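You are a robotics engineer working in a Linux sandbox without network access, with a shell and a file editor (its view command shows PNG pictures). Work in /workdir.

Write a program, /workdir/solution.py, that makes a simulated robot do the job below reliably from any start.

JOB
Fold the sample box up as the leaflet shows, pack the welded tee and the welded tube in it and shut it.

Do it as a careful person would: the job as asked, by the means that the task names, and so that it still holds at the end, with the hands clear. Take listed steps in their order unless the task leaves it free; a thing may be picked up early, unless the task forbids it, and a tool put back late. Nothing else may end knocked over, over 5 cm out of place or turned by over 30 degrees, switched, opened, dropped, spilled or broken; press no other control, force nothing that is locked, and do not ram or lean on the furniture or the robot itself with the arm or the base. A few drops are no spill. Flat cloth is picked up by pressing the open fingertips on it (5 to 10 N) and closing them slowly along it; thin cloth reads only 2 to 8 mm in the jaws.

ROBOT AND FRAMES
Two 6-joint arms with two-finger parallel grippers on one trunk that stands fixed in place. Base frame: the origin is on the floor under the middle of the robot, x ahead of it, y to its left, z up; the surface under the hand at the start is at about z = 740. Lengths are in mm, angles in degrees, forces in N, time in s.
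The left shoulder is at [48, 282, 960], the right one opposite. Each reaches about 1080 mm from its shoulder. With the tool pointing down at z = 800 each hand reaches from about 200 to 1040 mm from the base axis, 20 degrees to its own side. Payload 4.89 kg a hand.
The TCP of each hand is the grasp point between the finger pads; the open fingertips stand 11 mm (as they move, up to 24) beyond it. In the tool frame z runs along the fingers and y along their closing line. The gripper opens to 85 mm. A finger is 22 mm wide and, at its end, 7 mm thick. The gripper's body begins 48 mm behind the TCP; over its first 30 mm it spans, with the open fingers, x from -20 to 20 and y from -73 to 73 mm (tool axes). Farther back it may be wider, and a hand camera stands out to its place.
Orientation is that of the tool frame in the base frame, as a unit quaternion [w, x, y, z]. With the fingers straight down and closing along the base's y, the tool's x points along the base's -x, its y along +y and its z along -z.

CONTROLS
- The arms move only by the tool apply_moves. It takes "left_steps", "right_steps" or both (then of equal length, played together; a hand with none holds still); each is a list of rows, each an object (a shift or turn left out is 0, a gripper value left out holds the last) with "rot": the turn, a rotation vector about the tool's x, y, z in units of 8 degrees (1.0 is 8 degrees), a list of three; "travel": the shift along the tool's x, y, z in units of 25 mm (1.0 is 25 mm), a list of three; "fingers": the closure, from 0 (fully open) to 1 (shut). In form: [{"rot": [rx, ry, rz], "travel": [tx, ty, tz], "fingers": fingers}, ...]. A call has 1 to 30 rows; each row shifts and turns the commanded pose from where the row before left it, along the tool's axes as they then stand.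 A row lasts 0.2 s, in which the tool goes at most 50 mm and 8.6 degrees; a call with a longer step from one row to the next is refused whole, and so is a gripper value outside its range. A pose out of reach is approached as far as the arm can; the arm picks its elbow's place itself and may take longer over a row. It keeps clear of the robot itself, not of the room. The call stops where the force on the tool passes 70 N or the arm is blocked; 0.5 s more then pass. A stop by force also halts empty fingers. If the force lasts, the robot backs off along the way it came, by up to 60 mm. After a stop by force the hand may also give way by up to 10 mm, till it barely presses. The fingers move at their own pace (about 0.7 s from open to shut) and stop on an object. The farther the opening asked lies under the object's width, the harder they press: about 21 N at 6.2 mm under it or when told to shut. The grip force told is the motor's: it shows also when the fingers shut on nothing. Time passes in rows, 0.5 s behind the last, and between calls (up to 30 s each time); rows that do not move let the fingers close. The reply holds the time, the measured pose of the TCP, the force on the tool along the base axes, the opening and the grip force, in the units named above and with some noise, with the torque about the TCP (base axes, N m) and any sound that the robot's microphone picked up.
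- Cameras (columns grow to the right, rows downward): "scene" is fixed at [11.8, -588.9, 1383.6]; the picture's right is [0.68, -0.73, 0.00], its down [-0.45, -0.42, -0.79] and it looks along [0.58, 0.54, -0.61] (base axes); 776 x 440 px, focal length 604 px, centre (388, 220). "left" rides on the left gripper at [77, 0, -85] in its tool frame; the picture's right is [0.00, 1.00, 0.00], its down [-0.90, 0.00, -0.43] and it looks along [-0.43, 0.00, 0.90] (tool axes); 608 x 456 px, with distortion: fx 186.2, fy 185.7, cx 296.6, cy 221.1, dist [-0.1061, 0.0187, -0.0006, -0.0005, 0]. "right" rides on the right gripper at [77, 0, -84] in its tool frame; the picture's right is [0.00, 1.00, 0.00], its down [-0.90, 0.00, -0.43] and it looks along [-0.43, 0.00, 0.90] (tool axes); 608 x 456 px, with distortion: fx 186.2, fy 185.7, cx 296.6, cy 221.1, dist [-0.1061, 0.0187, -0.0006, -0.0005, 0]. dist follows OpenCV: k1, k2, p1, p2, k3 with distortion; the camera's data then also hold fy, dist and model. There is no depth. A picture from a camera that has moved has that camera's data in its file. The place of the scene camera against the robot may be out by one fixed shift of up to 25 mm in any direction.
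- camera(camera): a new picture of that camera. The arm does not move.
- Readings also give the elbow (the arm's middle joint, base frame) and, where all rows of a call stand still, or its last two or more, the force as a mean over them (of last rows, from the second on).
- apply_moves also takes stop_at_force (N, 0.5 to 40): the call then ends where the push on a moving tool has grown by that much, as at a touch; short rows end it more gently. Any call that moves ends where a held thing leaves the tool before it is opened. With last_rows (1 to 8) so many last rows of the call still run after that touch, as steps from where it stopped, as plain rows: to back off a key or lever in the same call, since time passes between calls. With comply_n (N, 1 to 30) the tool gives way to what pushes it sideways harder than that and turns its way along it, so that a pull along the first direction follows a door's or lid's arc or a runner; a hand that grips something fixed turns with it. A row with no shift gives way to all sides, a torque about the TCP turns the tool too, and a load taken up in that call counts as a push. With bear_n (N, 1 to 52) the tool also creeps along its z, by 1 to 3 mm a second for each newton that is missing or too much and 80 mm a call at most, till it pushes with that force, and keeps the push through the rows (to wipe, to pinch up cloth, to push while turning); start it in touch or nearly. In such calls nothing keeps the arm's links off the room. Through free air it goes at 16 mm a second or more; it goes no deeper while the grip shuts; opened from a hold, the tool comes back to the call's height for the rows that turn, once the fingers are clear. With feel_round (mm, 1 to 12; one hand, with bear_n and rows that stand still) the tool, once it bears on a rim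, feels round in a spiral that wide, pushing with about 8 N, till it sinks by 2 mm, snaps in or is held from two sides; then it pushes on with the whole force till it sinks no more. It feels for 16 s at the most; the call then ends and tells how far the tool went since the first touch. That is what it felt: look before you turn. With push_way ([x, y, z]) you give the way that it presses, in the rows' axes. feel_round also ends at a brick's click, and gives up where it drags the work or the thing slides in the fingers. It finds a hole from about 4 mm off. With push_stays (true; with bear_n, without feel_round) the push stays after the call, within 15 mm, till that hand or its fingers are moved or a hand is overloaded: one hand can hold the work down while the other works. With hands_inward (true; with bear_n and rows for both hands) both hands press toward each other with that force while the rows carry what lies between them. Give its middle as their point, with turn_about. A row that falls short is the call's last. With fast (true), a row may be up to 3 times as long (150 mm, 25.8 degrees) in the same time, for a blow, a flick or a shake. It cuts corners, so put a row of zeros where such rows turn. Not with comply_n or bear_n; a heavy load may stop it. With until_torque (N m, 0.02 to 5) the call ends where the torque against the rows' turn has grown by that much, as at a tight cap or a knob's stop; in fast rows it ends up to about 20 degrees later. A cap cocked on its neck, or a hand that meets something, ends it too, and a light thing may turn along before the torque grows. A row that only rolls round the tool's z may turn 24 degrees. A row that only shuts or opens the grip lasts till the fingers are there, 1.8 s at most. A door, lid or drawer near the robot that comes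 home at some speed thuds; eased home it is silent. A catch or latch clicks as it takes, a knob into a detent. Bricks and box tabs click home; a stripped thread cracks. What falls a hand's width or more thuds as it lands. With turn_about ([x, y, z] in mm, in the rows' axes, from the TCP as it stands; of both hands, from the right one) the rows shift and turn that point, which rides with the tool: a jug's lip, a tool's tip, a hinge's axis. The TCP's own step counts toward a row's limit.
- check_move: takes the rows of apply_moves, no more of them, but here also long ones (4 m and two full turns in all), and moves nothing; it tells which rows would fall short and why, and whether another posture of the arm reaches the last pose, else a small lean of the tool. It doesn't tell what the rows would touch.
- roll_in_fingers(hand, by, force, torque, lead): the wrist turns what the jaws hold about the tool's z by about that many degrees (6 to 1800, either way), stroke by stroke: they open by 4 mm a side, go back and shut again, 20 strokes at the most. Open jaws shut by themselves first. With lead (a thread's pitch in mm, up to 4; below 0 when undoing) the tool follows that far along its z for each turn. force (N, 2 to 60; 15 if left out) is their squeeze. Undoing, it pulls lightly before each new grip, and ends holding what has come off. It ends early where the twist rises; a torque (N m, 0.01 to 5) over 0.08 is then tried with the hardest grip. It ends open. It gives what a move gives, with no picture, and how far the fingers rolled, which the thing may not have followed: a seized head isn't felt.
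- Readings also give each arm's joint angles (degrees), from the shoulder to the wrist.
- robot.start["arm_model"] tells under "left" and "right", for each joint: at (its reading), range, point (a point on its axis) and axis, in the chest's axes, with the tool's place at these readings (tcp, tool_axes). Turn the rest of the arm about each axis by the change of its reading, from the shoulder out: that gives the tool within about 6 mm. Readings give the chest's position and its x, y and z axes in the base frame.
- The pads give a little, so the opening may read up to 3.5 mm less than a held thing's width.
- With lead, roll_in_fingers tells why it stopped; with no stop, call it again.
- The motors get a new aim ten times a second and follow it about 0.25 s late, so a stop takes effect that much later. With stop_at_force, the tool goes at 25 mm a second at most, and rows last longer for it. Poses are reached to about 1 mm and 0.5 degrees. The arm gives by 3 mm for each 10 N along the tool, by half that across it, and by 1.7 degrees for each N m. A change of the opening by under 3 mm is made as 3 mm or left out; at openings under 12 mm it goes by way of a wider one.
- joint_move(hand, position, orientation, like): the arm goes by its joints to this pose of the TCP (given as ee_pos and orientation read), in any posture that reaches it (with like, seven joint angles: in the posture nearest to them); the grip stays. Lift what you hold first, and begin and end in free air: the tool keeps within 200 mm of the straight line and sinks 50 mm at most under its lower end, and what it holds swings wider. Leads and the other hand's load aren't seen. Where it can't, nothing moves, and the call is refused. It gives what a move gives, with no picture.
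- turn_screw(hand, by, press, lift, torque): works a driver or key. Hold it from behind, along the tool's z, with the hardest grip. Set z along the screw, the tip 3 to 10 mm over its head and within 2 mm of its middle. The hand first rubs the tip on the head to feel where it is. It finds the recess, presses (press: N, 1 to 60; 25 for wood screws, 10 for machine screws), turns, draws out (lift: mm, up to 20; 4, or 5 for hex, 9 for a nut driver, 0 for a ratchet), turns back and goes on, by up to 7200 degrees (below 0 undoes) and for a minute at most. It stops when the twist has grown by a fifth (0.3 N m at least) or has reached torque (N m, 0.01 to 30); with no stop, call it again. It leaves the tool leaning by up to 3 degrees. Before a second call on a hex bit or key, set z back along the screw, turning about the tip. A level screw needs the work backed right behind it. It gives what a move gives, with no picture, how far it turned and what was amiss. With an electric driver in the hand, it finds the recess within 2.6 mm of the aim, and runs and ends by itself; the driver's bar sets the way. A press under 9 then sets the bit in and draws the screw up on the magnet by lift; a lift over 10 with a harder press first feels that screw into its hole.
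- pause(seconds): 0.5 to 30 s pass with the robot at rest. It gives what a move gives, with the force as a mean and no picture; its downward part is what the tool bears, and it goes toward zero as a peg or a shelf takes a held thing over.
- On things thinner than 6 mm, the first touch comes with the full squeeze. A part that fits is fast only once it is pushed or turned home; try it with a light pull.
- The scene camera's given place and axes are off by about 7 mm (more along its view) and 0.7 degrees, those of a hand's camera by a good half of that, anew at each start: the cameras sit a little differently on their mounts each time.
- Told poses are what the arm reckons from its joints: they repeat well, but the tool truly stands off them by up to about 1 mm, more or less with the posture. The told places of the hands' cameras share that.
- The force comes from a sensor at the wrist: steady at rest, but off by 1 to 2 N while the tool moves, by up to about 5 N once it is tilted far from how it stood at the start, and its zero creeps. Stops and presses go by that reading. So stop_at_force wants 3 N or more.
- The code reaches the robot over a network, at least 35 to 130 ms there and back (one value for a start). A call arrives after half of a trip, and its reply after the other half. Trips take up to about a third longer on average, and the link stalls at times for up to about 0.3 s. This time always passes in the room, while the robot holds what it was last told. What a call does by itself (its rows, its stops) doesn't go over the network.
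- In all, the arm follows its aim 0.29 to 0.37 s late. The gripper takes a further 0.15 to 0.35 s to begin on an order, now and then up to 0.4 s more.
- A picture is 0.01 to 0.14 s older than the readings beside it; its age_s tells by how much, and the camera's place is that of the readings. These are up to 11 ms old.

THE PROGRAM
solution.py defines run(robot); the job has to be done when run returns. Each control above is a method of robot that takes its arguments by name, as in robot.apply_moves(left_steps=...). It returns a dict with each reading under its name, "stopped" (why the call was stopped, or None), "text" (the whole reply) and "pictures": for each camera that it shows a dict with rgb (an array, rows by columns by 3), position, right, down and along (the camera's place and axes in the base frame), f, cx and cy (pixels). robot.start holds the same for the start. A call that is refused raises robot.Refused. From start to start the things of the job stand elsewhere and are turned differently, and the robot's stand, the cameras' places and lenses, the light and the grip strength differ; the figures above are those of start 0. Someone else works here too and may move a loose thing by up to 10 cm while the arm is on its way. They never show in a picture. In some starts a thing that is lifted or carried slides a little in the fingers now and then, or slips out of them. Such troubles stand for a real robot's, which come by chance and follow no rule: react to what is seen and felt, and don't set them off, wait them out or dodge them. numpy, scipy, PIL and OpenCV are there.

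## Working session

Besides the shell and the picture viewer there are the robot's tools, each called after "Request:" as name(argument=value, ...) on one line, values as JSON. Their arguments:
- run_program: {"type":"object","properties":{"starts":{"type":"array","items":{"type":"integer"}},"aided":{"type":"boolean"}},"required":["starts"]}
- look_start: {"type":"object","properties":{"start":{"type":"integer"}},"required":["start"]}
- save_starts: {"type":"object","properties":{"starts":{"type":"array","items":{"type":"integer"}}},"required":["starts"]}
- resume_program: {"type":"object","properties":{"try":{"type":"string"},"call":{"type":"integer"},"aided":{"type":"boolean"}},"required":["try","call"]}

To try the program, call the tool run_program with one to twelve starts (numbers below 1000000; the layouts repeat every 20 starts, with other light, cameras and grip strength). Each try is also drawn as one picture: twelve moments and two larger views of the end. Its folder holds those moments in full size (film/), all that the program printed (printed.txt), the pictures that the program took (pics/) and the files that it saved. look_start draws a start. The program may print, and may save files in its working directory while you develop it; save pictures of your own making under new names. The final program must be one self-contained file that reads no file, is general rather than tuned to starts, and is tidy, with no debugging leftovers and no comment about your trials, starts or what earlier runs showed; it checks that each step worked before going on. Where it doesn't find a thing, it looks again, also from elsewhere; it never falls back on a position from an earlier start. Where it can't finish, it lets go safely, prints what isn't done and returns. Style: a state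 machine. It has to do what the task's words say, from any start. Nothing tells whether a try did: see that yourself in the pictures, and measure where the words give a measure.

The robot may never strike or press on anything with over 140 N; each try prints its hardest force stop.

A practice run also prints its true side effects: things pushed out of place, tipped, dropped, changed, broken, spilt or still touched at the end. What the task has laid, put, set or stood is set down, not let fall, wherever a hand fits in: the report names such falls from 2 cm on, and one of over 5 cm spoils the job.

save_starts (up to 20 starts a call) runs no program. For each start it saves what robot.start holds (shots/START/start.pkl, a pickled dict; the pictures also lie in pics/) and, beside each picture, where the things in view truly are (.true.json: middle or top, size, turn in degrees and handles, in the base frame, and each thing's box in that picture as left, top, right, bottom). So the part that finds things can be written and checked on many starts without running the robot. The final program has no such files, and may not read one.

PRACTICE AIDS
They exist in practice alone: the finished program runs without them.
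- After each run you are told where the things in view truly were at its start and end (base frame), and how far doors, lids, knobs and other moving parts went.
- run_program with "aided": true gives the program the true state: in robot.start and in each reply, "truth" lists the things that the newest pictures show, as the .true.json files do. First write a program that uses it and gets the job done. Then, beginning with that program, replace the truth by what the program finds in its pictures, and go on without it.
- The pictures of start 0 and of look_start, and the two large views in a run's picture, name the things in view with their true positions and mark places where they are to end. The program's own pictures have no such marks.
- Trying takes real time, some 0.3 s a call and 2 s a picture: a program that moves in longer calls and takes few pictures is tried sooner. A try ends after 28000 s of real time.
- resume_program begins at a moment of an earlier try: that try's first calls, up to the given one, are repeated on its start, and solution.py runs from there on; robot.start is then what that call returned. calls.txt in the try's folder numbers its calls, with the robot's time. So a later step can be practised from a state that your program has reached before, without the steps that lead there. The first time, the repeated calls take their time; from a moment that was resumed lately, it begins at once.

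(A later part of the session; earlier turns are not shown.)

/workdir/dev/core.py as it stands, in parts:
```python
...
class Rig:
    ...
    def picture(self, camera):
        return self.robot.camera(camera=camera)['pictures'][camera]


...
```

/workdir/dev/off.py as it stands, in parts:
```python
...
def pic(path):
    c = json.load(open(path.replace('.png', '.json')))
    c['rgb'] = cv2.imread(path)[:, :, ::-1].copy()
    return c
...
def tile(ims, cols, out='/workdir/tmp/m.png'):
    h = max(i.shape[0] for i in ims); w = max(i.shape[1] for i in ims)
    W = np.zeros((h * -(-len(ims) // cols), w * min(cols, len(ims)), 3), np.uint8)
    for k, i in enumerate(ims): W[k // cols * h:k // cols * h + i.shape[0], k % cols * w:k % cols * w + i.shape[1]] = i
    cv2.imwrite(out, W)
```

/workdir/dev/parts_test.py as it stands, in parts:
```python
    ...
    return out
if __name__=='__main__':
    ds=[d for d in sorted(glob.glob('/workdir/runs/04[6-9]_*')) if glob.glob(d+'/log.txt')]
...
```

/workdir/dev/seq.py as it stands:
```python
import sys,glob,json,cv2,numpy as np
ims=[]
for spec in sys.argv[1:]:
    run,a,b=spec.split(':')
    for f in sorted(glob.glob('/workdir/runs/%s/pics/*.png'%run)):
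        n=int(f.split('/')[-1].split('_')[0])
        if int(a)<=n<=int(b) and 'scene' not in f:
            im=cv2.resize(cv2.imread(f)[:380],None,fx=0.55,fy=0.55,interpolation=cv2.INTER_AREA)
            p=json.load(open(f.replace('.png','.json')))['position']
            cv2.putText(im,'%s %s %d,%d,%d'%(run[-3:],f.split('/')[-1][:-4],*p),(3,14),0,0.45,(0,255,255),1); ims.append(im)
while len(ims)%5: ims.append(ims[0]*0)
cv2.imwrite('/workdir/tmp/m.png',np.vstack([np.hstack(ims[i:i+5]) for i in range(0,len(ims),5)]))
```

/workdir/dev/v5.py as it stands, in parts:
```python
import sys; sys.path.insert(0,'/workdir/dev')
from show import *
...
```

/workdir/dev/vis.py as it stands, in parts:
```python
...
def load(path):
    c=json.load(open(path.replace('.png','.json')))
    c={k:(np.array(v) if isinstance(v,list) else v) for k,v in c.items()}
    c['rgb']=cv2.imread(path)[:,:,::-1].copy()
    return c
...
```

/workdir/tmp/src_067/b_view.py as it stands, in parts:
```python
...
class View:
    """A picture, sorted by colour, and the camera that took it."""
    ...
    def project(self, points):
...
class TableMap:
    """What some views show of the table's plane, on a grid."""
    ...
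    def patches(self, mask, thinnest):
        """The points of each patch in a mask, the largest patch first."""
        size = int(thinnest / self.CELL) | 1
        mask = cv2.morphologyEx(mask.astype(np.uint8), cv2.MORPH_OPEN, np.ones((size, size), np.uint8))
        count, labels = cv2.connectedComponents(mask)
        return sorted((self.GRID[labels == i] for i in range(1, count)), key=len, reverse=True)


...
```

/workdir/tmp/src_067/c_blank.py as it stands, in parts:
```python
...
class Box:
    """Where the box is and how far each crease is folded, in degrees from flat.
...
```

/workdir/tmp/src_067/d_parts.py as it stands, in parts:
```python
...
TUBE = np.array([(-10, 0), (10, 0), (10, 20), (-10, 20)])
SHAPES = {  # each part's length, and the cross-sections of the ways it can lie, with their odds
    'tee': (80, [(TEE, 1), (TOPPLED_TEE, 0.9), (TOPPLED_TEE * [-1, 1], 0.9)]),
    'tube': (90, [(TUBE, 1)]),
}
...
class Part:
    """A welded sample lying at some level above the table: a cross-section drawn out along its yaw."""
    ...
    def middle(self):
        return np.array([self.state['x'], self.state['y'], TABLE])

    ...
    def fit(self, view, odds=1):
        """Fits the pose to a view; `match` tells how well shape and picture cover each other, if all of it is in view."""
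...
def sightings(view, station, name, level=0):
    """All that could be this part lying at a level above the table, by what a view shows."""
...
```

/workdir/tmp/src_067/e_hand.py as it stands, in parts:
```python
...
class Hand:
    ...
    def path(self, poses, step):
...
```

View /workdir/tmp/m.png

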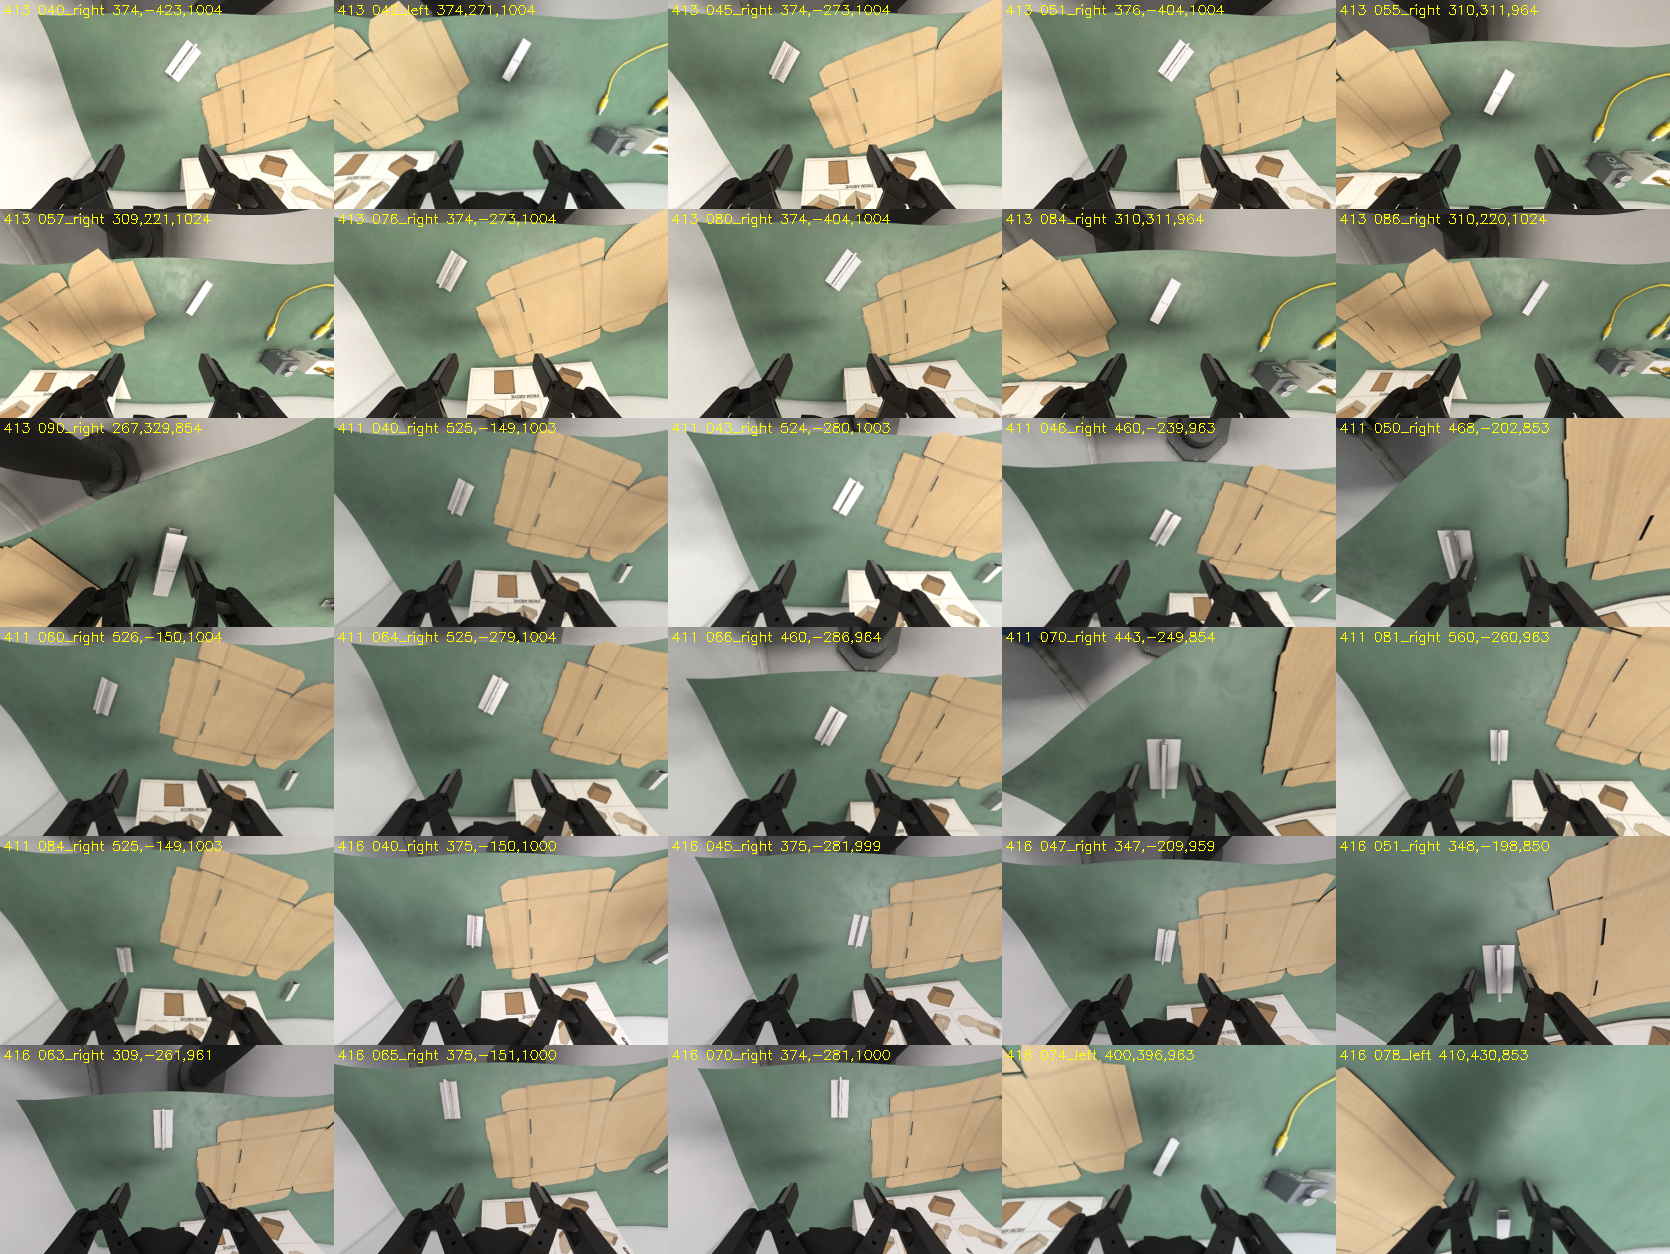

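```bash
cd /workdir && cp solution.py tmp/final_067.py && cat > solution.py <<'E'
def run(robot):
    print(robot.start['text'])
E
```

```text
(no output)
```

Request:
resume_program(try="067_start413", call=47)

```text
start 413: the program ran to its end; ended at 73 s after 0 calls; force stops 0; side effects: none; picture: runs/068_start413/film.png
truly, at the start (base frame, mm): sample box middle [442.0, -124.0, 741.0], turned 21.0 degrees; welded tee middle [348.0, -379.0, 750.0], turned 144.0 degrees; sample box inside top [441.0, -123.0, 743.0], turned 21.0 degrees; welded tube middle [345.0, 311.0, 750.0], turned -29.0 degrees; sample box right back ear middle [512.0, 16.0, 741.0], turned to 0.0 degrees (shut 90.0, open 0.0); sample box right lid wing middle [464.0, 110.0, 741.0], turned to 0.0 degrees (shut 90.0, open 0.0); sample box right side middle [550.0, -82.0, 741.0], turned to 0.0 degrees (shut 90.0, open 0.0); sample box lid middle [367.0, 69.0, 741.0], turned to 0.0 degrees (shut 90.0, open 0.0); sample box back wall middle [403.0, -25.0, 741.0], turned to -0.0 degrees (shut 90.0, open 0.0); leaflet middle [716.0, -146.0, 873.0], turned -87.0 degrees; sample box inner wall middle [501.0, -275.0, 741.0], turned to 0.0 degrees (shut 90.0, open 0.0); sample box lid flap middle [332.0, 159.0, 741.0], turned to 0.0 degrees (shut 90.0, open 0.0); sample box wall top middle [491.0, -249.0, 741.0], turned to -0.0 degrees (shut 90.0, open 0.0); sample box right front ear middle [589.0, -182.0, 741.0], turned to -0.0 degrees (shut 90.0, open 0.0); sample box front wall middle [481.0, -223.0, 741.0], turned to -0.0 degrees (shut 90.0, open 0.0); sample box left lid wing middle [267.0, 33.0, 741.0], turned to 0.0 degrees (shut 90.0, open 0.0)
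truly, at the end (base frame, mm): sample box middle [442.0, -124.0, 741.0], turned 21.0 degrees; welded tee middle [348.0, -379.0, 750.0], turned 144.0 degrees; sample box inside top [441.0, -123.0, 743.0], turned 21.0 degrees; welded tube middle [345.0, 311.0, 750.0], turned -29.0 degrees; yellow plug middle [443.0, 576.0, 748.0], turned -90.0 degrees; sample box lid flap middle [332.0, 159.0, 741.0], turned to 0.0 degrees (shut 90.0, open 0.0); sample box right lid wing middle [464.0, 110.0, 741.0], turned to 0.0 degrees (shut 90.0, open 0.0); sample box lid middle [367.0, 69.0, 741.0], turned to 0.0 degrees (shut 90.0, open 0.0); sample box left lid wing middle [267.0, 33.0, 741.0], turned to 0.0 degrees (shut 90.0, open 0.0); sample box right back ear middle [512.0, 16.0, 741.0], turned to 0.0 degrees (shut 90.0, open 0.0)
truly, parts that move: sample box right back ear turns from 90 (shut) to 0 (open) degrees: 0 at the start, 0 to 0 on the way, 0 at the end; sample box right lid wing turns from 90 (shut) to 0 (open) degrees: 0 at the start, 0 to 0 on the way, 0 at the end; sample box right side turns from 90 (shut) to 0 (open) degrees: 0 at the start, 0 to 0 on the way, 0 at the end; sample box lid turns from 90 (shut) to 0 (open) degrees: 0 at the start, 0 to 0 on the way, 0 at the end; sample box back wall turns from 90 (shut) to 0 (open) degrees: -0 at the start, -0 to -0 on the way, -0 at the end; sample box inner wall turns from 90 (shut) to 0 (open) degrees: 0 at the start, 0 to 0 on the way, 0 at the end; sample box lid flap turns from 90 (shut) to 0 (open) degrees: 0 at the start, 0 to 0 on the way, 0 at the end; sample box wall top turns from 90 (shut) to 0 (open) degrees: -0 at the start, -0 to -0 on the way, -0 at the end
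t: 73.4
left_ee_pos: [452.0, 529.8, 1010.4]
left_orientation: [0.0, 0.002, 1.0, 0.001]
left_wrist_force: [0.0, 0.1, 0.6]
left_wrist_torque: [-0.01, 0.0, 0.02]
left_gripper_width: 85.3
left_grasp_force: 0.1
left_joint angles: [-34.8, -11.9, 0.0, 120.3, 108.5, 90.1, -35.0]
left_elbow: [-8.1, 364.0, 1376.0]
right_ee_pos: [387.4, 397.9, 940.0]
right_orientation: [0.001, 0.002, 1.0, -0.001]
right_wrist_force: [0.5, -0.5, -1.1]
right_wrist_torque: [0.08, 0.07, 0.0]
right_gripper_width: 85.3
right_grasp_force: 0.1
right_joint angles: [59.5, 63.4, 0.0, 21.9, 85.3, 90.1, 59.6]
right_elbow: [247.1, -89.2, 1150.1]
right joints allow a turn about the tool's z of: [110.0, -230.0]
chest position: [-0.1, 0.1, 960.0]
chest axes: [[1.0, 0.0, 0.0], [0.0, 1.0, 0.0], [0.0, 0.0, 1.0]]
```

```bash
cd /workdir && cp tmp/final_067.py solution.py && md5sum solution.py && cat runs/068_start413/printed.txt
```

```text
e4f1e0d6c5ef540aedaac751138616bd  solution.py
t: 73.4
left_ee_pos: [452.0, 529.8, 1010.4]
left_orientation: [0.0, 0.002, 1.0, 0.001]
left_wrist_force: [0.0, 0.1, 0.6]
left_wrist_torque: [-0.01, 0.0, 0.02]
left_gripper_width: 85.3
left_grasp_force: 0.1
left_joint angles: [-34.8, -11.9, 0.0, 120.3, 108.5, 90.1, -35.0]
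left_elbow: [-8.1, 364.0, 1376.0]
right_ee_pos: [387.4, 397.9, 940.0]
right_orientation: [0.001, 0.002, 1.0, -0.001]
right_wrist_force: [0.5, -0.5, -1.1]
right_wrist_torque: [0.08, 0.07, 0.0]
right_gripper_width: 85.3
right_grasp_force: 0.1
right_joint angles: [59.5, 63.4, 0.0, 21.9, 85.3, 90.1, 59.6]
right_elbow: [247.1, -89.2, 1150.1]
right joints allow a turn about the tool's z of: [110.0, -230.0]
chest position: [-0.1, 0.1, 960.0]
chest axes: [[1.0, 0.0, 0.0], [0.0, 1.0, 0.0], [0.0, 0.0, 1.0]]
```

```bash
cd /workdir && cat > dev/v6.py <<'E'
import sys; sys.path.insert(0,'/workdir/dev')
from off import *
ims=[]
st=Box(417,-30,0,1)
for n in ('042_left','055_right','057_right','084_right','086_right','090_right'):
    v=View(pic('/workdir/runs/067_start413/pics/%s.png'%n),np.zeros(6))
    chart=TableMap([v],10)
    print(n,[(np.round(cv2.minAreaRect(p[:,:2].astype(np.float32))[0]),np.round(cv2.minAreaRect(p[:,:2].astype(np.float32))[1])) for p in chart.patches(chart.other,9) if np.linalg.norm(p.mean(0)[:2]-[345,311])<120])
    P=Part(90,TUBE,0,345,311,-29).fit(v); print('  ',P.state,P.match,[round(p.match,2) for p in sightings(v,st,'tube')])
    c=v.project(P.middle()[None])[0].astype(int); sl=np.s_[max(c[1]-90,0):max(c[1]-90,0)+180,c[0]-90:c[0]+90]
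    cls=np.dstack([v.other,v.table,v.card]).astype(np.uint8)*255
    ims.append(cv2.resize(np.vstack([v.picture['rgb'][sl][:,:,::-1],cls[sl]]),None,fx=1.5,fy=1.5))
tile(ims,6)
E
python3 dev/v6.py
```

```text
042_left [(array([347., 317.]), array([34., 97.]))]
   {'x': np.float64(347.0), 'y': np.float64(313.0), 'yaw': -29} 0.8958333333333334 [np.float64(0.89)]
055_right [(array([346., 317.]), array([ 54., 110.]))]
   {'x': np.float64(349.0), 'y': np.float64(311.5), 'yaw': np.float64(-33.0)} 0.6718446601941748 [np.float64(0.66)]
057_right [(array([345., 304.]), array([81., 96.])), (array([282., 267.]), array([18., 12.]))]
   {'x': np.float64(342.0), 'y': 311, 'yaw': np.float64(-25.0)} 0.6825726141078838 []
084_right [(array([346., 315.]), array([ 50., 110.]))]
   {'x': np.float64(343.5), 'y': 311, 'yaw': -29} 0.6468210216832047 [np.float64(0.64)]
086_right [(array([346., 305.]), array([ 82., 101.])), (array([280., 267.]), array([24., 15.]))]
   {'x': np.float64(345.5), 'y': 311, 'yaw': np.float64(-25.0)} 0.6769311064718163 []
090_right [(array([356., 307.]), array([ 27., 118.])), (array([249., 273.]), array([18.,  6.])), (array([375., 342.]), array([6., 6.]))]
   {'x': np.float64(348.5), 'y': 311, 'yaw': -29} 0.9145071982281284 [np.float64(0.93)]
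```

View /workdir/tmp/m.png

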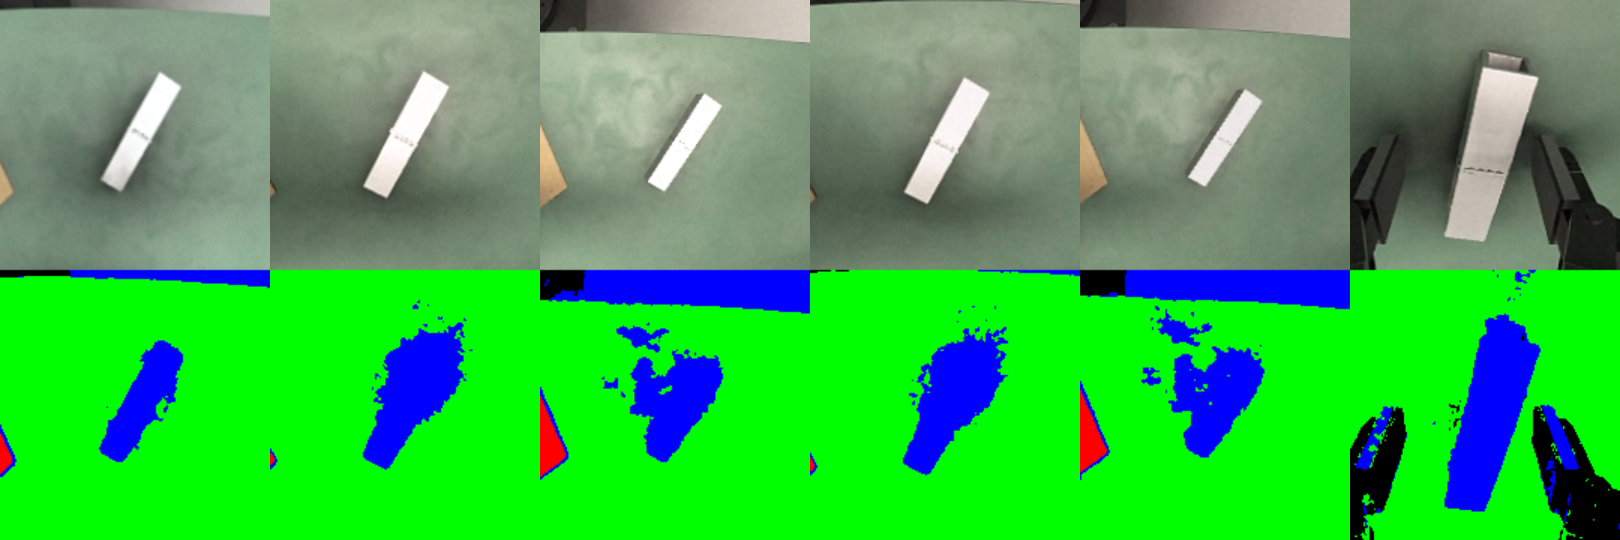

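```bash
cd /workdir && ls runs/*/pics/*.true.json 2>/dev/null | cut -d/ -f2 | uniq -c | tail -40 | tr '\n' ' '; ls shots | wc -l; df -h . | tail -1; cat > dev/v7.py <<'E'
import sys; sys.path.insert(0,'/workdir/dev')
from off import *
import matplotlib; matplotlib.use('Agg'); import matplotlib.pyplot as plt
fig,ax=plt.subplots(2,4,figsize=(17,8))
for k,n in enumerate(('042_left','055_right','057_right','090_right')):
    v=View(pic('/workdir/runs/067_start413/pics/%s.png'%n),np.zeros(6))
    soft=cv2.GaussianBlur(v.rgb,(0,0),0.8); t=soft.sum(2); red=(soft[...,0]-soft[...,1])/t
    c=v.project(np.array([[345,311,740.]]))[0].astype(int); sl=np.s_[max(c[1]-90,0):max(c[1]-90,0)+180,c[0]-90:c[0]+90]
    plt.colorbar(ax[0,k].imshow(red[sl],vmin=-0.07,vmax=0.03,cmap='nipy_spectral')); plt.colorbar(ax[1,k].imshow(t[sl],cmap='nipy_spectral'))
plt.tight_layout(); plt.savefig('/workdir/tmp/m.png',dpi=90)
E
python3 dev/v7.py
```

```text
20
/dev/vda        252G  4.0G   78G   5% /Traceback (most recent call last):
  File "/workdir/dev/v7.py", line 3, in <module>
    import matplotlib; matplotlib.use('Agg'); import matplotlib.pyplot as plt
    ^^^^^^^^^^^^^^^^^
ModuleNotFoundError: No module named 'matplotlib'
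```

View /workdir/tmp/m.png

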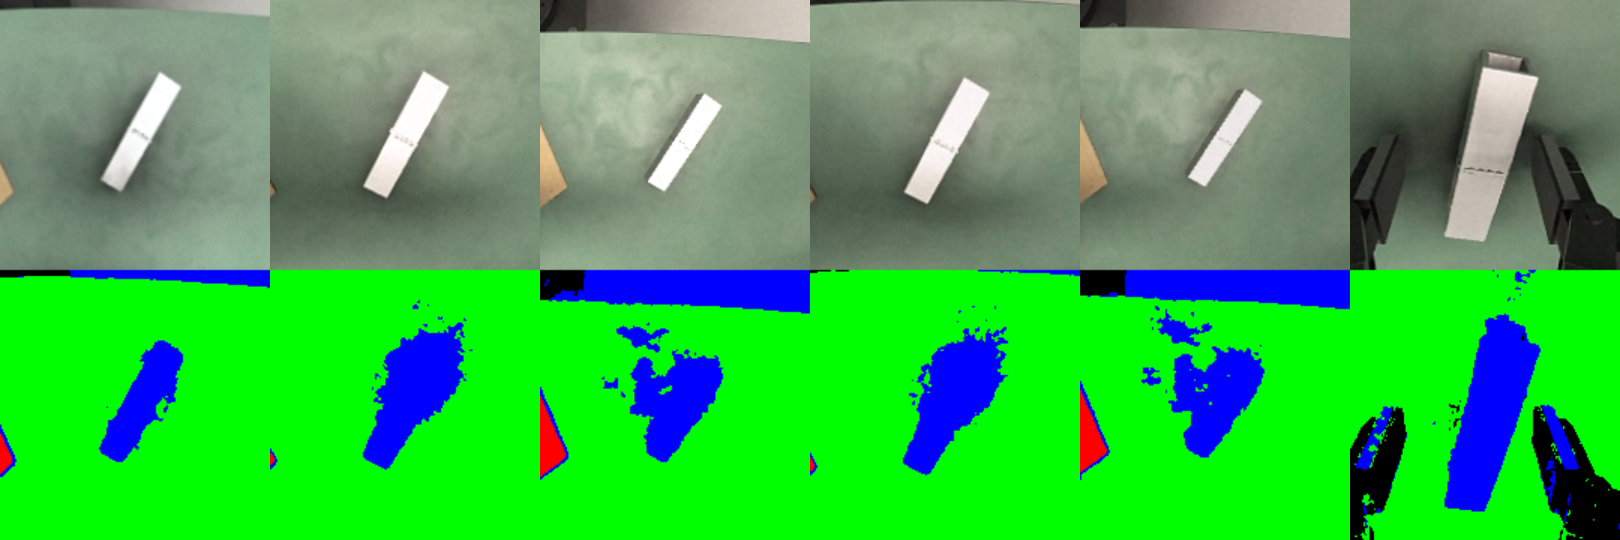

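```bash
cd /workdir && cat > dev/v7.py <<'E'
import sys; sys.path.insert(0,'/workdir/dev')
from off import *
ims=[]
for k,n in enumerate(('042_left','055_right','057_right','090_right')):
    v=View(pic('/workdir/runs/067_start413/pics/%s.png'%n),np.zeros(6))
    soft=cv2.GaussianBlur(v.rgb,(0,0),0.8); t=soft.sum(2); red=(soft[...,0]-soft[...,1])/t
    c=v.project(np.array([[345,311,750.]]))[0].astype(int); sl=np.s_[max(c[1]-90,0):max(c[1]-90,0)+180,c[0]-90:c[0]+90]
    print(n,' '.join('%d'%(1000*x) for x in red[c[1]-12,c[0]-40:c[0]+40:3]))
    print(' '*len(n),' '.join('%d'%x for x in t[c[1]-12,c[0]-40:c[0]+40:3]))
    ims.append(np.vstack([np.dstack([(red[sl]>th).astype(np.uint8)*255]*3) for th in (-0.035,-0.028,-0.02,-0.012)]))
tile(ims,4)
E
python3 dev/v7.py
```

```text
042_left -48 -50 -46 -46 -47 -45 -44 -43 -47 -48 -45 -45 -41 -16 -1 0 0 0 1 0 -9 -29 -34 -38 -41 -42 -44
         392 373 380 387 384 377 365 350 324 313 303 278 255 354 737 763 762 764 766 763 533 388 386 390 401 408 411
055_right -51 -50 -46 -44 -41 -38 -38 -40 -36 -33 -30 -26 -8 -7 -7 -7 -6 -6 -7 -8 -15 -18 -22 -29 -32 -34 -39
          387 382 395 387 390 386 371 365 367 363 349 327 498 758 763 759 761 763 761 742 457 466 466 462 453 455 444
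057_right -38 -35 -40 -37 -30 -28 -31 -32 -32 -35 -36 -34 -30 -27 -22 -9 -9 -8 -8 -8 -9 -23 -37 -40 -43 -44 -45
          533 545 523 534 554 565 546 533 506 479 460 436 403 382 335 575 765 764 768 768 754 497 464 461 465 465 461
090_right -48 -48 -50 -50 -45 -46 -51 -53 -56 -60 -14 4 5 5 5 6 5 6 2 5 7 6 0 -41 -50 -44 -43
          173 174 177 180 175 170 155 136 103 144 301 580 565 553 564 568 569 569 571 570 566 564 359 157 168 182 202
```

View /workdir/tmp/m.png

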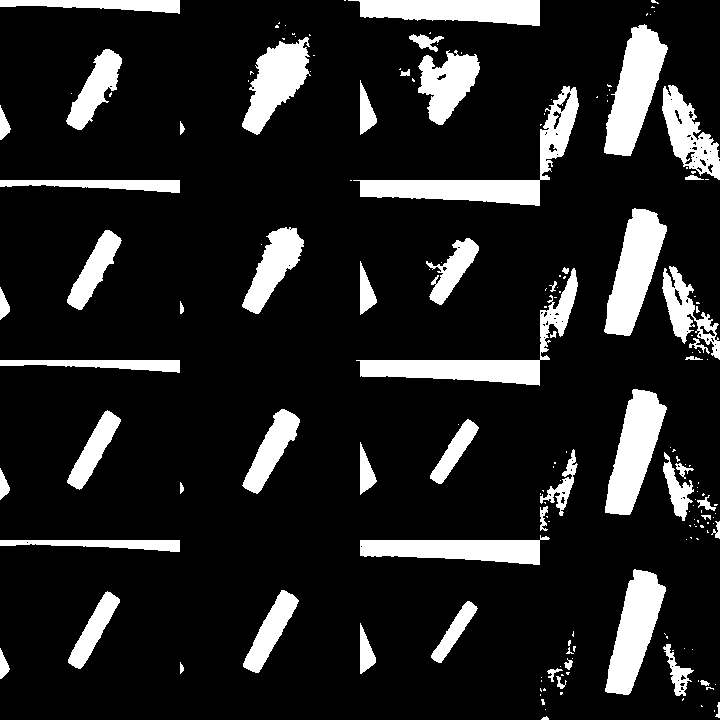

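```bash
cd /workdir && cat > dev/v8.py <<'E'
import sys; sys.path.insert(0,'/workdir/dev')
import os; os.environ['OMP_NUM_THREADS']='1'
from off import *
cv2.setNumThreads(1)
from multiprocessing import Pool
THS=(-0.035,-0.027,-0.02)
def resort(v,th):
    soft=cv2.GaussianBlur(v.rgb,(0,0),0.8); total=soft.sum(2)
    red,yellow=(soft[...,0]-soft[...,1])/total,(soft[...,1]-soft[...,2])/total
    v.table=(red<th)&(yellow>0.01)&(total>90); v.other=~v.table&~v.card&(total>150)
def one(f):
    v=View(pic(f),np.zeros(6)); st=Box(400,0,0,1); out=[]
    for th in THS:
        resort(v,th)
        for name in SHAPES:
            out+=[(th,name,p.state['x'],p.state['y'],p.state['yaw'],p.match,p.toppled) for p in sightings(v,st,name)]
    return f,out
if __name__=='__main__':
    seen=set(); fs=[]
    for d in sorted(glob.glob('/workdir/runs/0[4-6]*'),reverse=True):
        s=d.split('start')[-1]
        ps=sorted((f for f in glob.glob(d+'/pics/*.png') if 'scene' not in f),key=lambda f:int(f.split('/')[-1].split('_')[0]))
        if s in seen or len(ps)<22: continue
        seen.add(s)
        low=[f for f in ps if json.load(open(f.replace('.png','.json')))['position'][2]<980]
        fs+=sorted(set(low+[f for f in ps if 38<=int(f.split('/')[-1].split('_')[0])<=60][:3]))
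    print(len(seen),len(fs),flush=True)
    with Pool(2) as p: res=p.map(one,fs,8)
    pickle.dump(res,open('/workdir/tmp/ths.pkl','wb'))
E
time python3 dev/v8.py
```

```text
54 637
Still running in the background as job /tmp/bash_jobs.1000/d2149d9ca449 (pid 10893).
```

```bash
cd /workdir && cat > dev/v9.py <<'E'
import pickle,numpy as np,cv2,sys
sys.path.insert(0,'/workdir/dev')
from off import *
res=pickle.load(open('/workdir/tmp/ths.pkl','rb')); THS=(-0.035,-0.027,-0.02)
rows=[]
for f,out in res:
    cl=[]
    for o in sorted(out,key=lambda o:-o[5]):
        for c in cl:
            if np.hypot(c[0][2]-o[2],c[0][3]-o[3])<25: c.append(o); break
        else: cl.append([o])
    for c in cl:
        name=c[0][1]
        m=[max([o[5] for o in c if o[0]==th and o[1]==name],default=0) for th in THS]
        wrong=[max([o[5] for o in c if o[0]==th and o[1]!=name],default=0) for th in THS]
        rows.append((f,name,c[0][2:5],m,wrong))
M=np.array([r[3] for r in rows]); W=np.array([r[4] for r in rows]); good=M.max(1)>0.8
print(len(rows),good.sum())
for k,th in enumerate(THS):
    m=M[good,k]; print(th,'mean %.3f'%m.mean(),'<.72:',(m<0.72).sum(),'<.8:',(m<0.8).sum(),'<.85',(m<0.85).sum(),'wrong name margin<0.05:',((m-W[good,k]<0.05)&(m>0)).sum(),'weak only',(M[~good,k]>0).sum())
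odd=[r for r in rows if max(r[3])>0.75 and min(r[3])<0.75 or max(r[3])<=0.75]
print(len(odd))
ims=[]
for f,name,p,m,w in odd[:84]:
    v=View(pic(f),np.zeros(6)); c=v.project(np.array([[p[0],p[1],750.]]))[0].astype(int)
    im=cv2.getRectSubPix(v.picture['rgb'][:,:,::-1].copy(),(130,130),(float(c[0]),float(c[1])))
    cv2.putText(im,'%s %s'%(f.split('/')[-3].split('start')[1],f.split('/')[-1][:5])+name,(2,11),0,0.38,(0,255,255),1)
    cv2.putText(im,' '.join('%.0f'%(100*x) for x in m),(2,125),0,0.45,(0,255,255),1); ims.append(im)
tile(ims,12)
E
python3 dev/v9.py
```

```text
940 867
-0.035 mean 0.956 <.72: 5 <.8: 6 <.85 27 wrong name margin<0.05: 21 weak only 50
-0.027 mean 0.952 <.72: 8 <.8: 16 <.85 36 wrong name margin<0.05: 18 weak only 46
-0.02 mean 0.942 <.72: 12 <.8: 25 <.85 51 wrong name margin<0.05: 24 weak only 47
93
```

View /workdir/tmp/m.png

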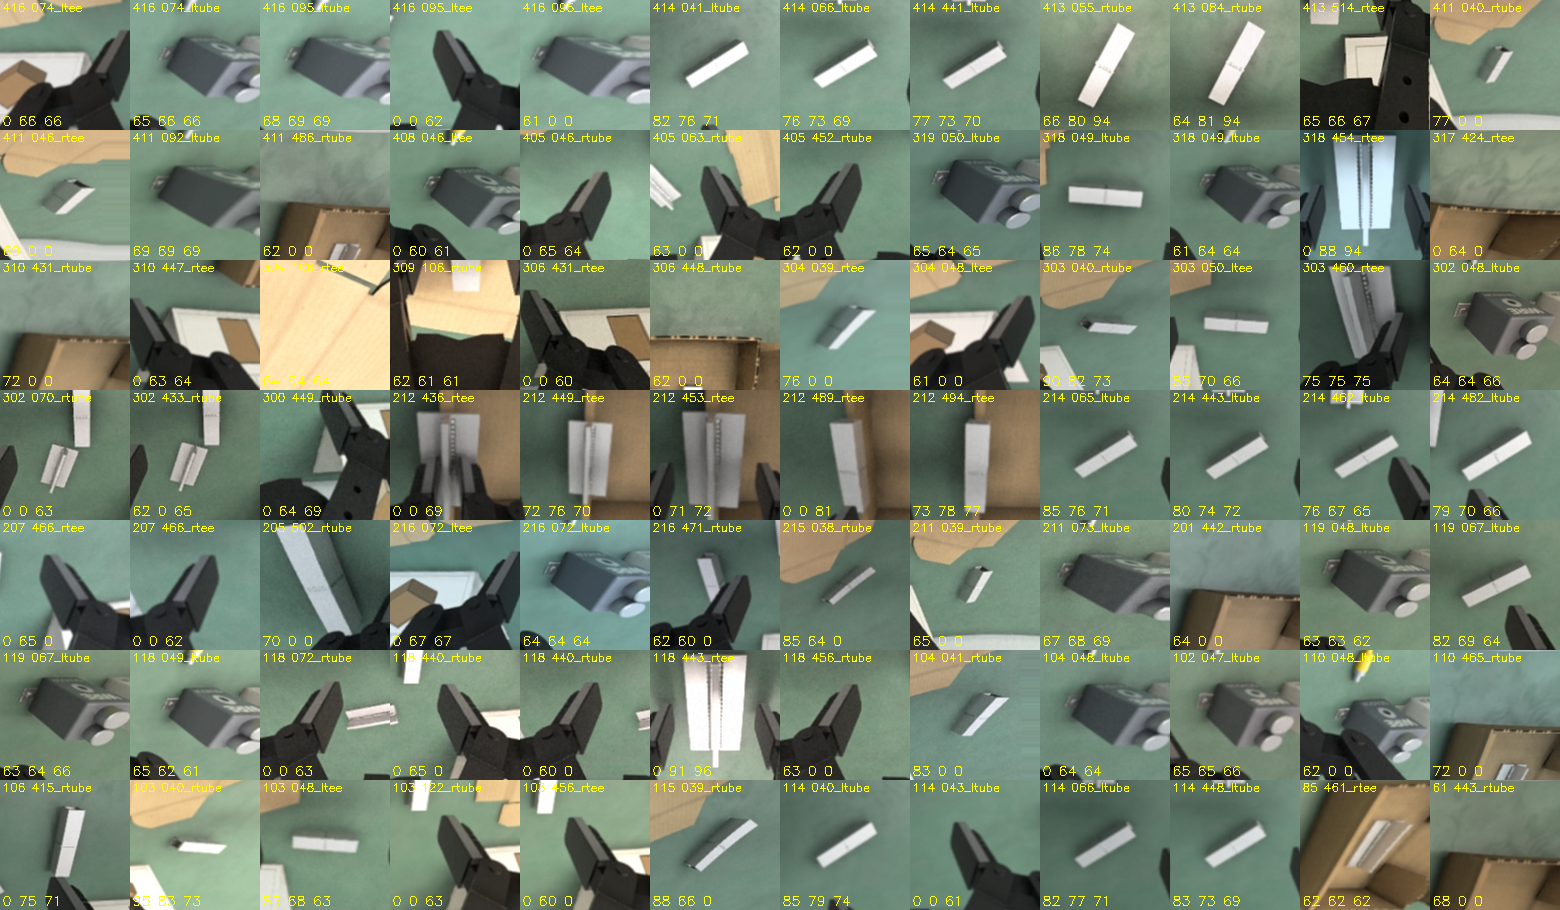

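```bash
cd /workdir && python3 dev/seq.py 067_start408:470:530 067_start401:305:395
```

```text
(no output)
```

View /workdir/tmp/m.png

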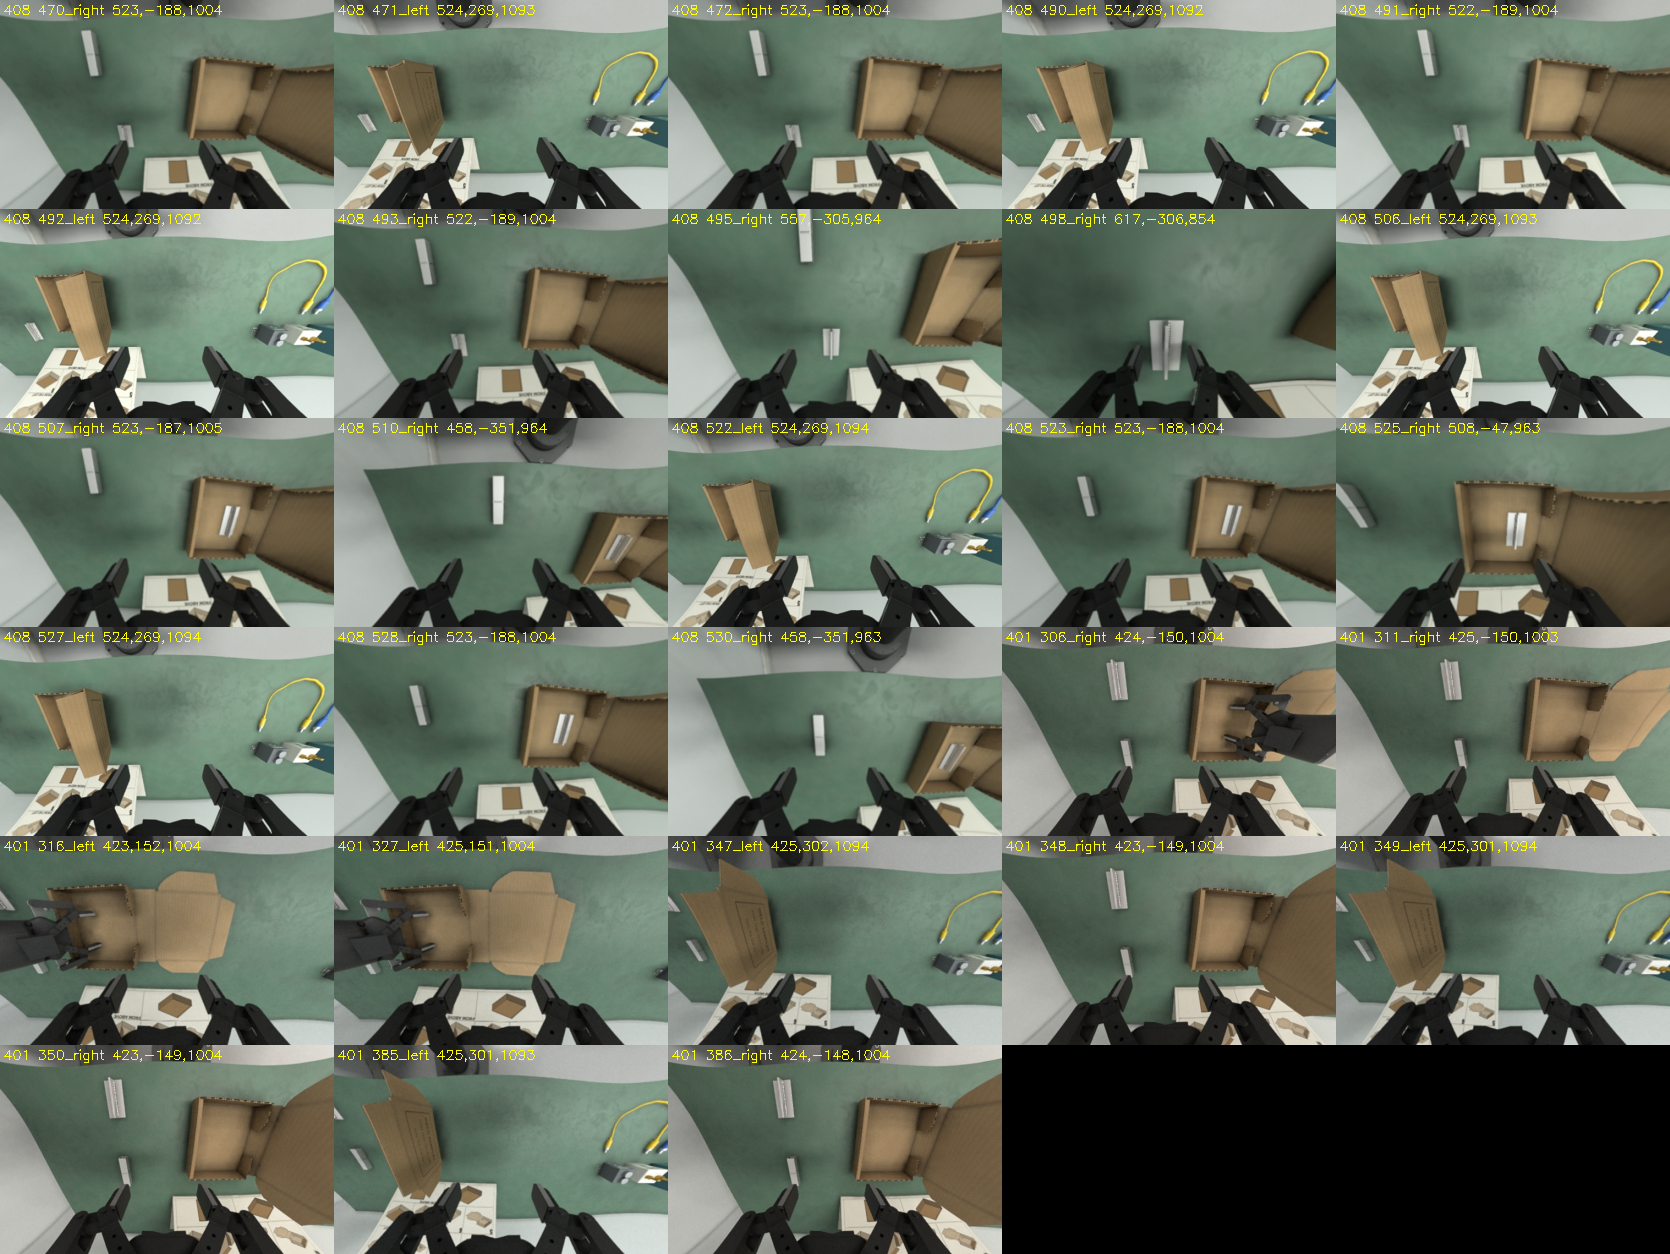

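```bash
cd /workdir && sed -n 300,326p runs/067_start401/calls.txt | tr '\n' ';'; grep -h 'squeeze_wing.grip' runs/064_*/log.txt runs/054_*/log.txt runs/05[01]_*/log.txt | grep -oE ' w[0-9]+ ' | sort | uniq -c; cat > solution.py <<'E'
def run(robot):
    print(robot.start['text'])
    for camera in ('left', 'right', 'scene'):
        r = robot.camera(camera=camera)
    for t in r['truth']:
        if 'lid' in t['name'] or 'back wall' in t['name']: print(t['name'], t['now'], t['centre'])
E
```

```text
300 752.4 s camera;301 758.9 s apply_moves;302 762.6 s apply_moves;303 764.7 s apply_moves;304 767.2 s apply_moves;305 770.6 s apply_moves;306 773.1 s apply_moves;307 778.0 s apply_moves;308 781.6 s pause;309 784.1 s apply_moves;310 786.3 s apply_moves;311 788.8 s apply_moves;312 792.1 s apply_moves;313 794.2 s apply_moves;314 795.5 s apply_moves;315 797.5 s apply_moves;316 799.2 s apply_moves;317 801.3 s apply_moves;318 811.9 s pause;319 815.0 s apply_moves;320 817.6 s apply_moves;321 820.1 s apply_moves;322 821.2 s pause;323 823.3 s apply_moves;324 824.4 s pause;325 825.8 s apply_moves;326 827.7 s apply_moves;      1  w0 
      4  w28 
     10  w29 
     53  w36 
      4  w5 
     47  w6 
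      1  w8 
```

Request:
resume_program(try="067_start401", call=317, aided=true)

```text
start 401: the program ran to its end; ended at 802 s after 3 calls; force stops 0; side effects: lab box is still touched; lab box lid is still touched; lab box left dust is still touched; picture: runs/069_start401/film.png
truly, at the start (base frame, mm): sample box middle [491.0, 70.0, 741.0], turned 0.0 degrees; welded tee middle [471.0, -298.0, 750.0], turned 55.0 degrees; sample box inside top [491.0, 72.0, 743.0], turned 0.0 degrees; welded tube middle [393.0, 436.0, 750.0], turned -96.0 degrees; sample box inner wall middle [492.0, -91.0, 741.0], turned to 0.0 degrees (shut 90.0, open 0.0); sample box wall top middle [492.0, -64.0, 741.0], turned to -0.0 degrees (shut 90.0, open 0.0); sample box right front ear middle [608.0, -36.0, 741.0], turned to -0.0 degrees (shut 90.0, open 0.0); sample box front wall middle [492.0, -36.0, 741.0], turned to -0.0 degrees (shut 90.0, open 0.0); sample box right side middle [607.0, 71.0, 741.0], turned to 0.0 degrees (shut 90.0, open 0.0); sample box left front ear middle [376.0, -38.0, 741.0], turned to -0.0 degrees (shut 90.0, open 0.0); leaflet middle [762.0, 90.0, 873.0], turned -91.0 degrees; sample box right lid wing middle [596.0, 281.0, 741.0], turned to 0.0 degrees (shut 90.0, open 0.0); sample box left side middle [375.0, 70.0, 741.0], turned to 0.0 degrees (shut 90.0, open 0.0); sample box lid flap middle [489.0, 374.0, 741.0], turned to 0.0 degrees (shut 90.0, open 0.0); sample box lid middle [490.0, 278.0, 741.0], turned to 0.0 degrees (shut 90.0, open 0.0); sample box right back ear middle [606.0, 177.0, 741.0], turned to 0.0 degrees (shut 90.0, open 0.0)
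truly, at the end (base frame, mm): sample box middle [474.0, 1.0, 741.0], turned -1.0 degrees; welded tee middle [375.0, -260.0, 750.0], turned 0.0 degrees; sample box inside top [474.0, 3.0, 743.0], turned -1.0 degrees; welded tube middle [561.0, -259.0, 750.0], turned 0.0 degrees; sample box inner wall middle [473.0, -73.0, 767.0], turned to 92.5 degrees (shut 90.0, open 0.0); sample box left lid wing middle [370.0, 119.0, 860.0], turned to 1.5 degrees (shut 90.0, open 0.0); sample box front wall middle [473.0, -81.0, 766.0], turned to 89.4 degrees (shut 90.0, open 0.0); sample box wall top middle [473.0, -77.0, 791.0], turned to 86.6 degrees (shut 90.0, open 0.0); sample box left side middle [382.0, 3.0, 766.0], turned to 89.7 degrees (shut 90.0, open 0.0); sample box lid flap middle [476.0, 121.0, 953.0], turned to 5.7 degrees (shut 90.0, open 0.0); sample box right side middle [566.0, 0.0, 766.0], turned to 89.0 degrees (shut 90.0, open 0.0); sample box lid middle [476.0, 117.0, 857.0], turned to 34.7 degrees (shut 90.0, open 0.0); sample box left back ear middle [411.0, 82.0, 766.0], turned to 86.9 degrees (shut 90.0, open 0.0); sample box back wall middle [475.0, 98.0, 761.0], turned to 52.1 degrees (shut 90.0, open 0.0); sample box right back ear middle [540.0, 80.0, 766.0], turned to 86.4 degrees (shut 90.0, open 0.0); sample box right lid wing middle [582.0, 116.0, 860.0], turned to 0.0 degrees (shut 90.0, open 0.0)
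truly, parts that move: sample box inner wall turns from 90 (shut) to 0 (open) degrees: 0 at the start, -5.1 to 109.6 on the way, 92.5 at the end; sample box wall top turns from 90 (shut) to 0 (open) degrees: -0 at the start, -0 to 98.4 on the way, 86.6 at the end; sample box right front ear turns from 90 (shut) to 0 (open) degrees: -0 at the start, -68.5 to 157.2 on the way, 89.6 at the end; sample box front wall turns from 90 (shut) to 0 (open) degrees: -0 at the start, -0.2 to 90.5 on the way, 89.4 at the end; sample box right side turns from 90 (shut) to 0 (open) degrees: 0 at the start, 0 to 157.7 on the way, 89 at the end; sample box left front ear turns from 90 (shut) to 0 (open) degrees: -0 at the start, -68.2 to 157.6 on the way, 89.6 at the end; sample box right lid wing turns from 90 (shut) to 0 (open) degrees: 0 at the start, 0 to 0 on the way, 0 at the end; sample box left side turns from 90 (shut) to 0 (open) degrees: 0 at the start, 0 to 157.6 on the way, 89.7 at the end
t: 801.3
left_ee_pos: [390.7, 121.0, 907.6]
left_orientation: [0.131, 0.002, 0.991, -0.033]
left_wrist_force: [-0.9, 3.1, 3.3]
left_mean force: [-1.4, 3.08, 3.66]
left_wrist_torque: [0.37, -0.67, 0.07]
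left_gripper_width: 3.2
left_grasp_force: 39.2
left_joint angles: [26.4, -1.9, 0.0, 135.5, 148.7, 93.1, 25.8]
left_elbow: [44.0, 420.1, 1384.9]
right_ee_pos: [471.7, -27.2, 761.6]
right_orientation: [0.189, -0.676, 0.688, 0.184]
right_wrist_force: [-3.6, 0.9, 39.6]
right_mean force: [-3.29, 1.25, 39.2]
right_still pressing with: 40
right_wrist_torque: [-0.2, 0.51, 0.19]
right_gripper_width: 70.5
right_grasp_force: 14.4
right_joint angles: [17.5, 33.0, 0.0, 125.8, 169.6, 61.1, -68.8]
right_elbow: [279.0, -343.9, 1315.9]
left joints allow a turn about the tool's z of: [200.0, -150.0]
chest position: [-0.6, 0.3, 960.1]
chest axes: [[1.0, 0.0, 0.0007], [0.0, 1.0, -0.0001], [-0.0007, 0.0001, 1.0]]
sample box left lid wing 1.5 [370.0, 119.0, 860.0]
sample box lid flap 5.7 [476.0, 121.0, 953.0]
sample box lid 34.7 [476.0, 117.0, 857.0]
sample box back wall 52.1 [475.0, 98.0, 761.0]
sample box right lid wing 0.0 [582.0, 116.0, 860.0]
```

```bash
cd /workdir && cp tmp/final_067.py solution.py && md5sum solution.py; ls runs/069_start401/pics
```

```text
e4f1e0d6c5ef540aedaac751138616bd  solution.py
370_left.json
370_left.png
371_right.json
371_right.png
372_scene.json
372_scene.png
```

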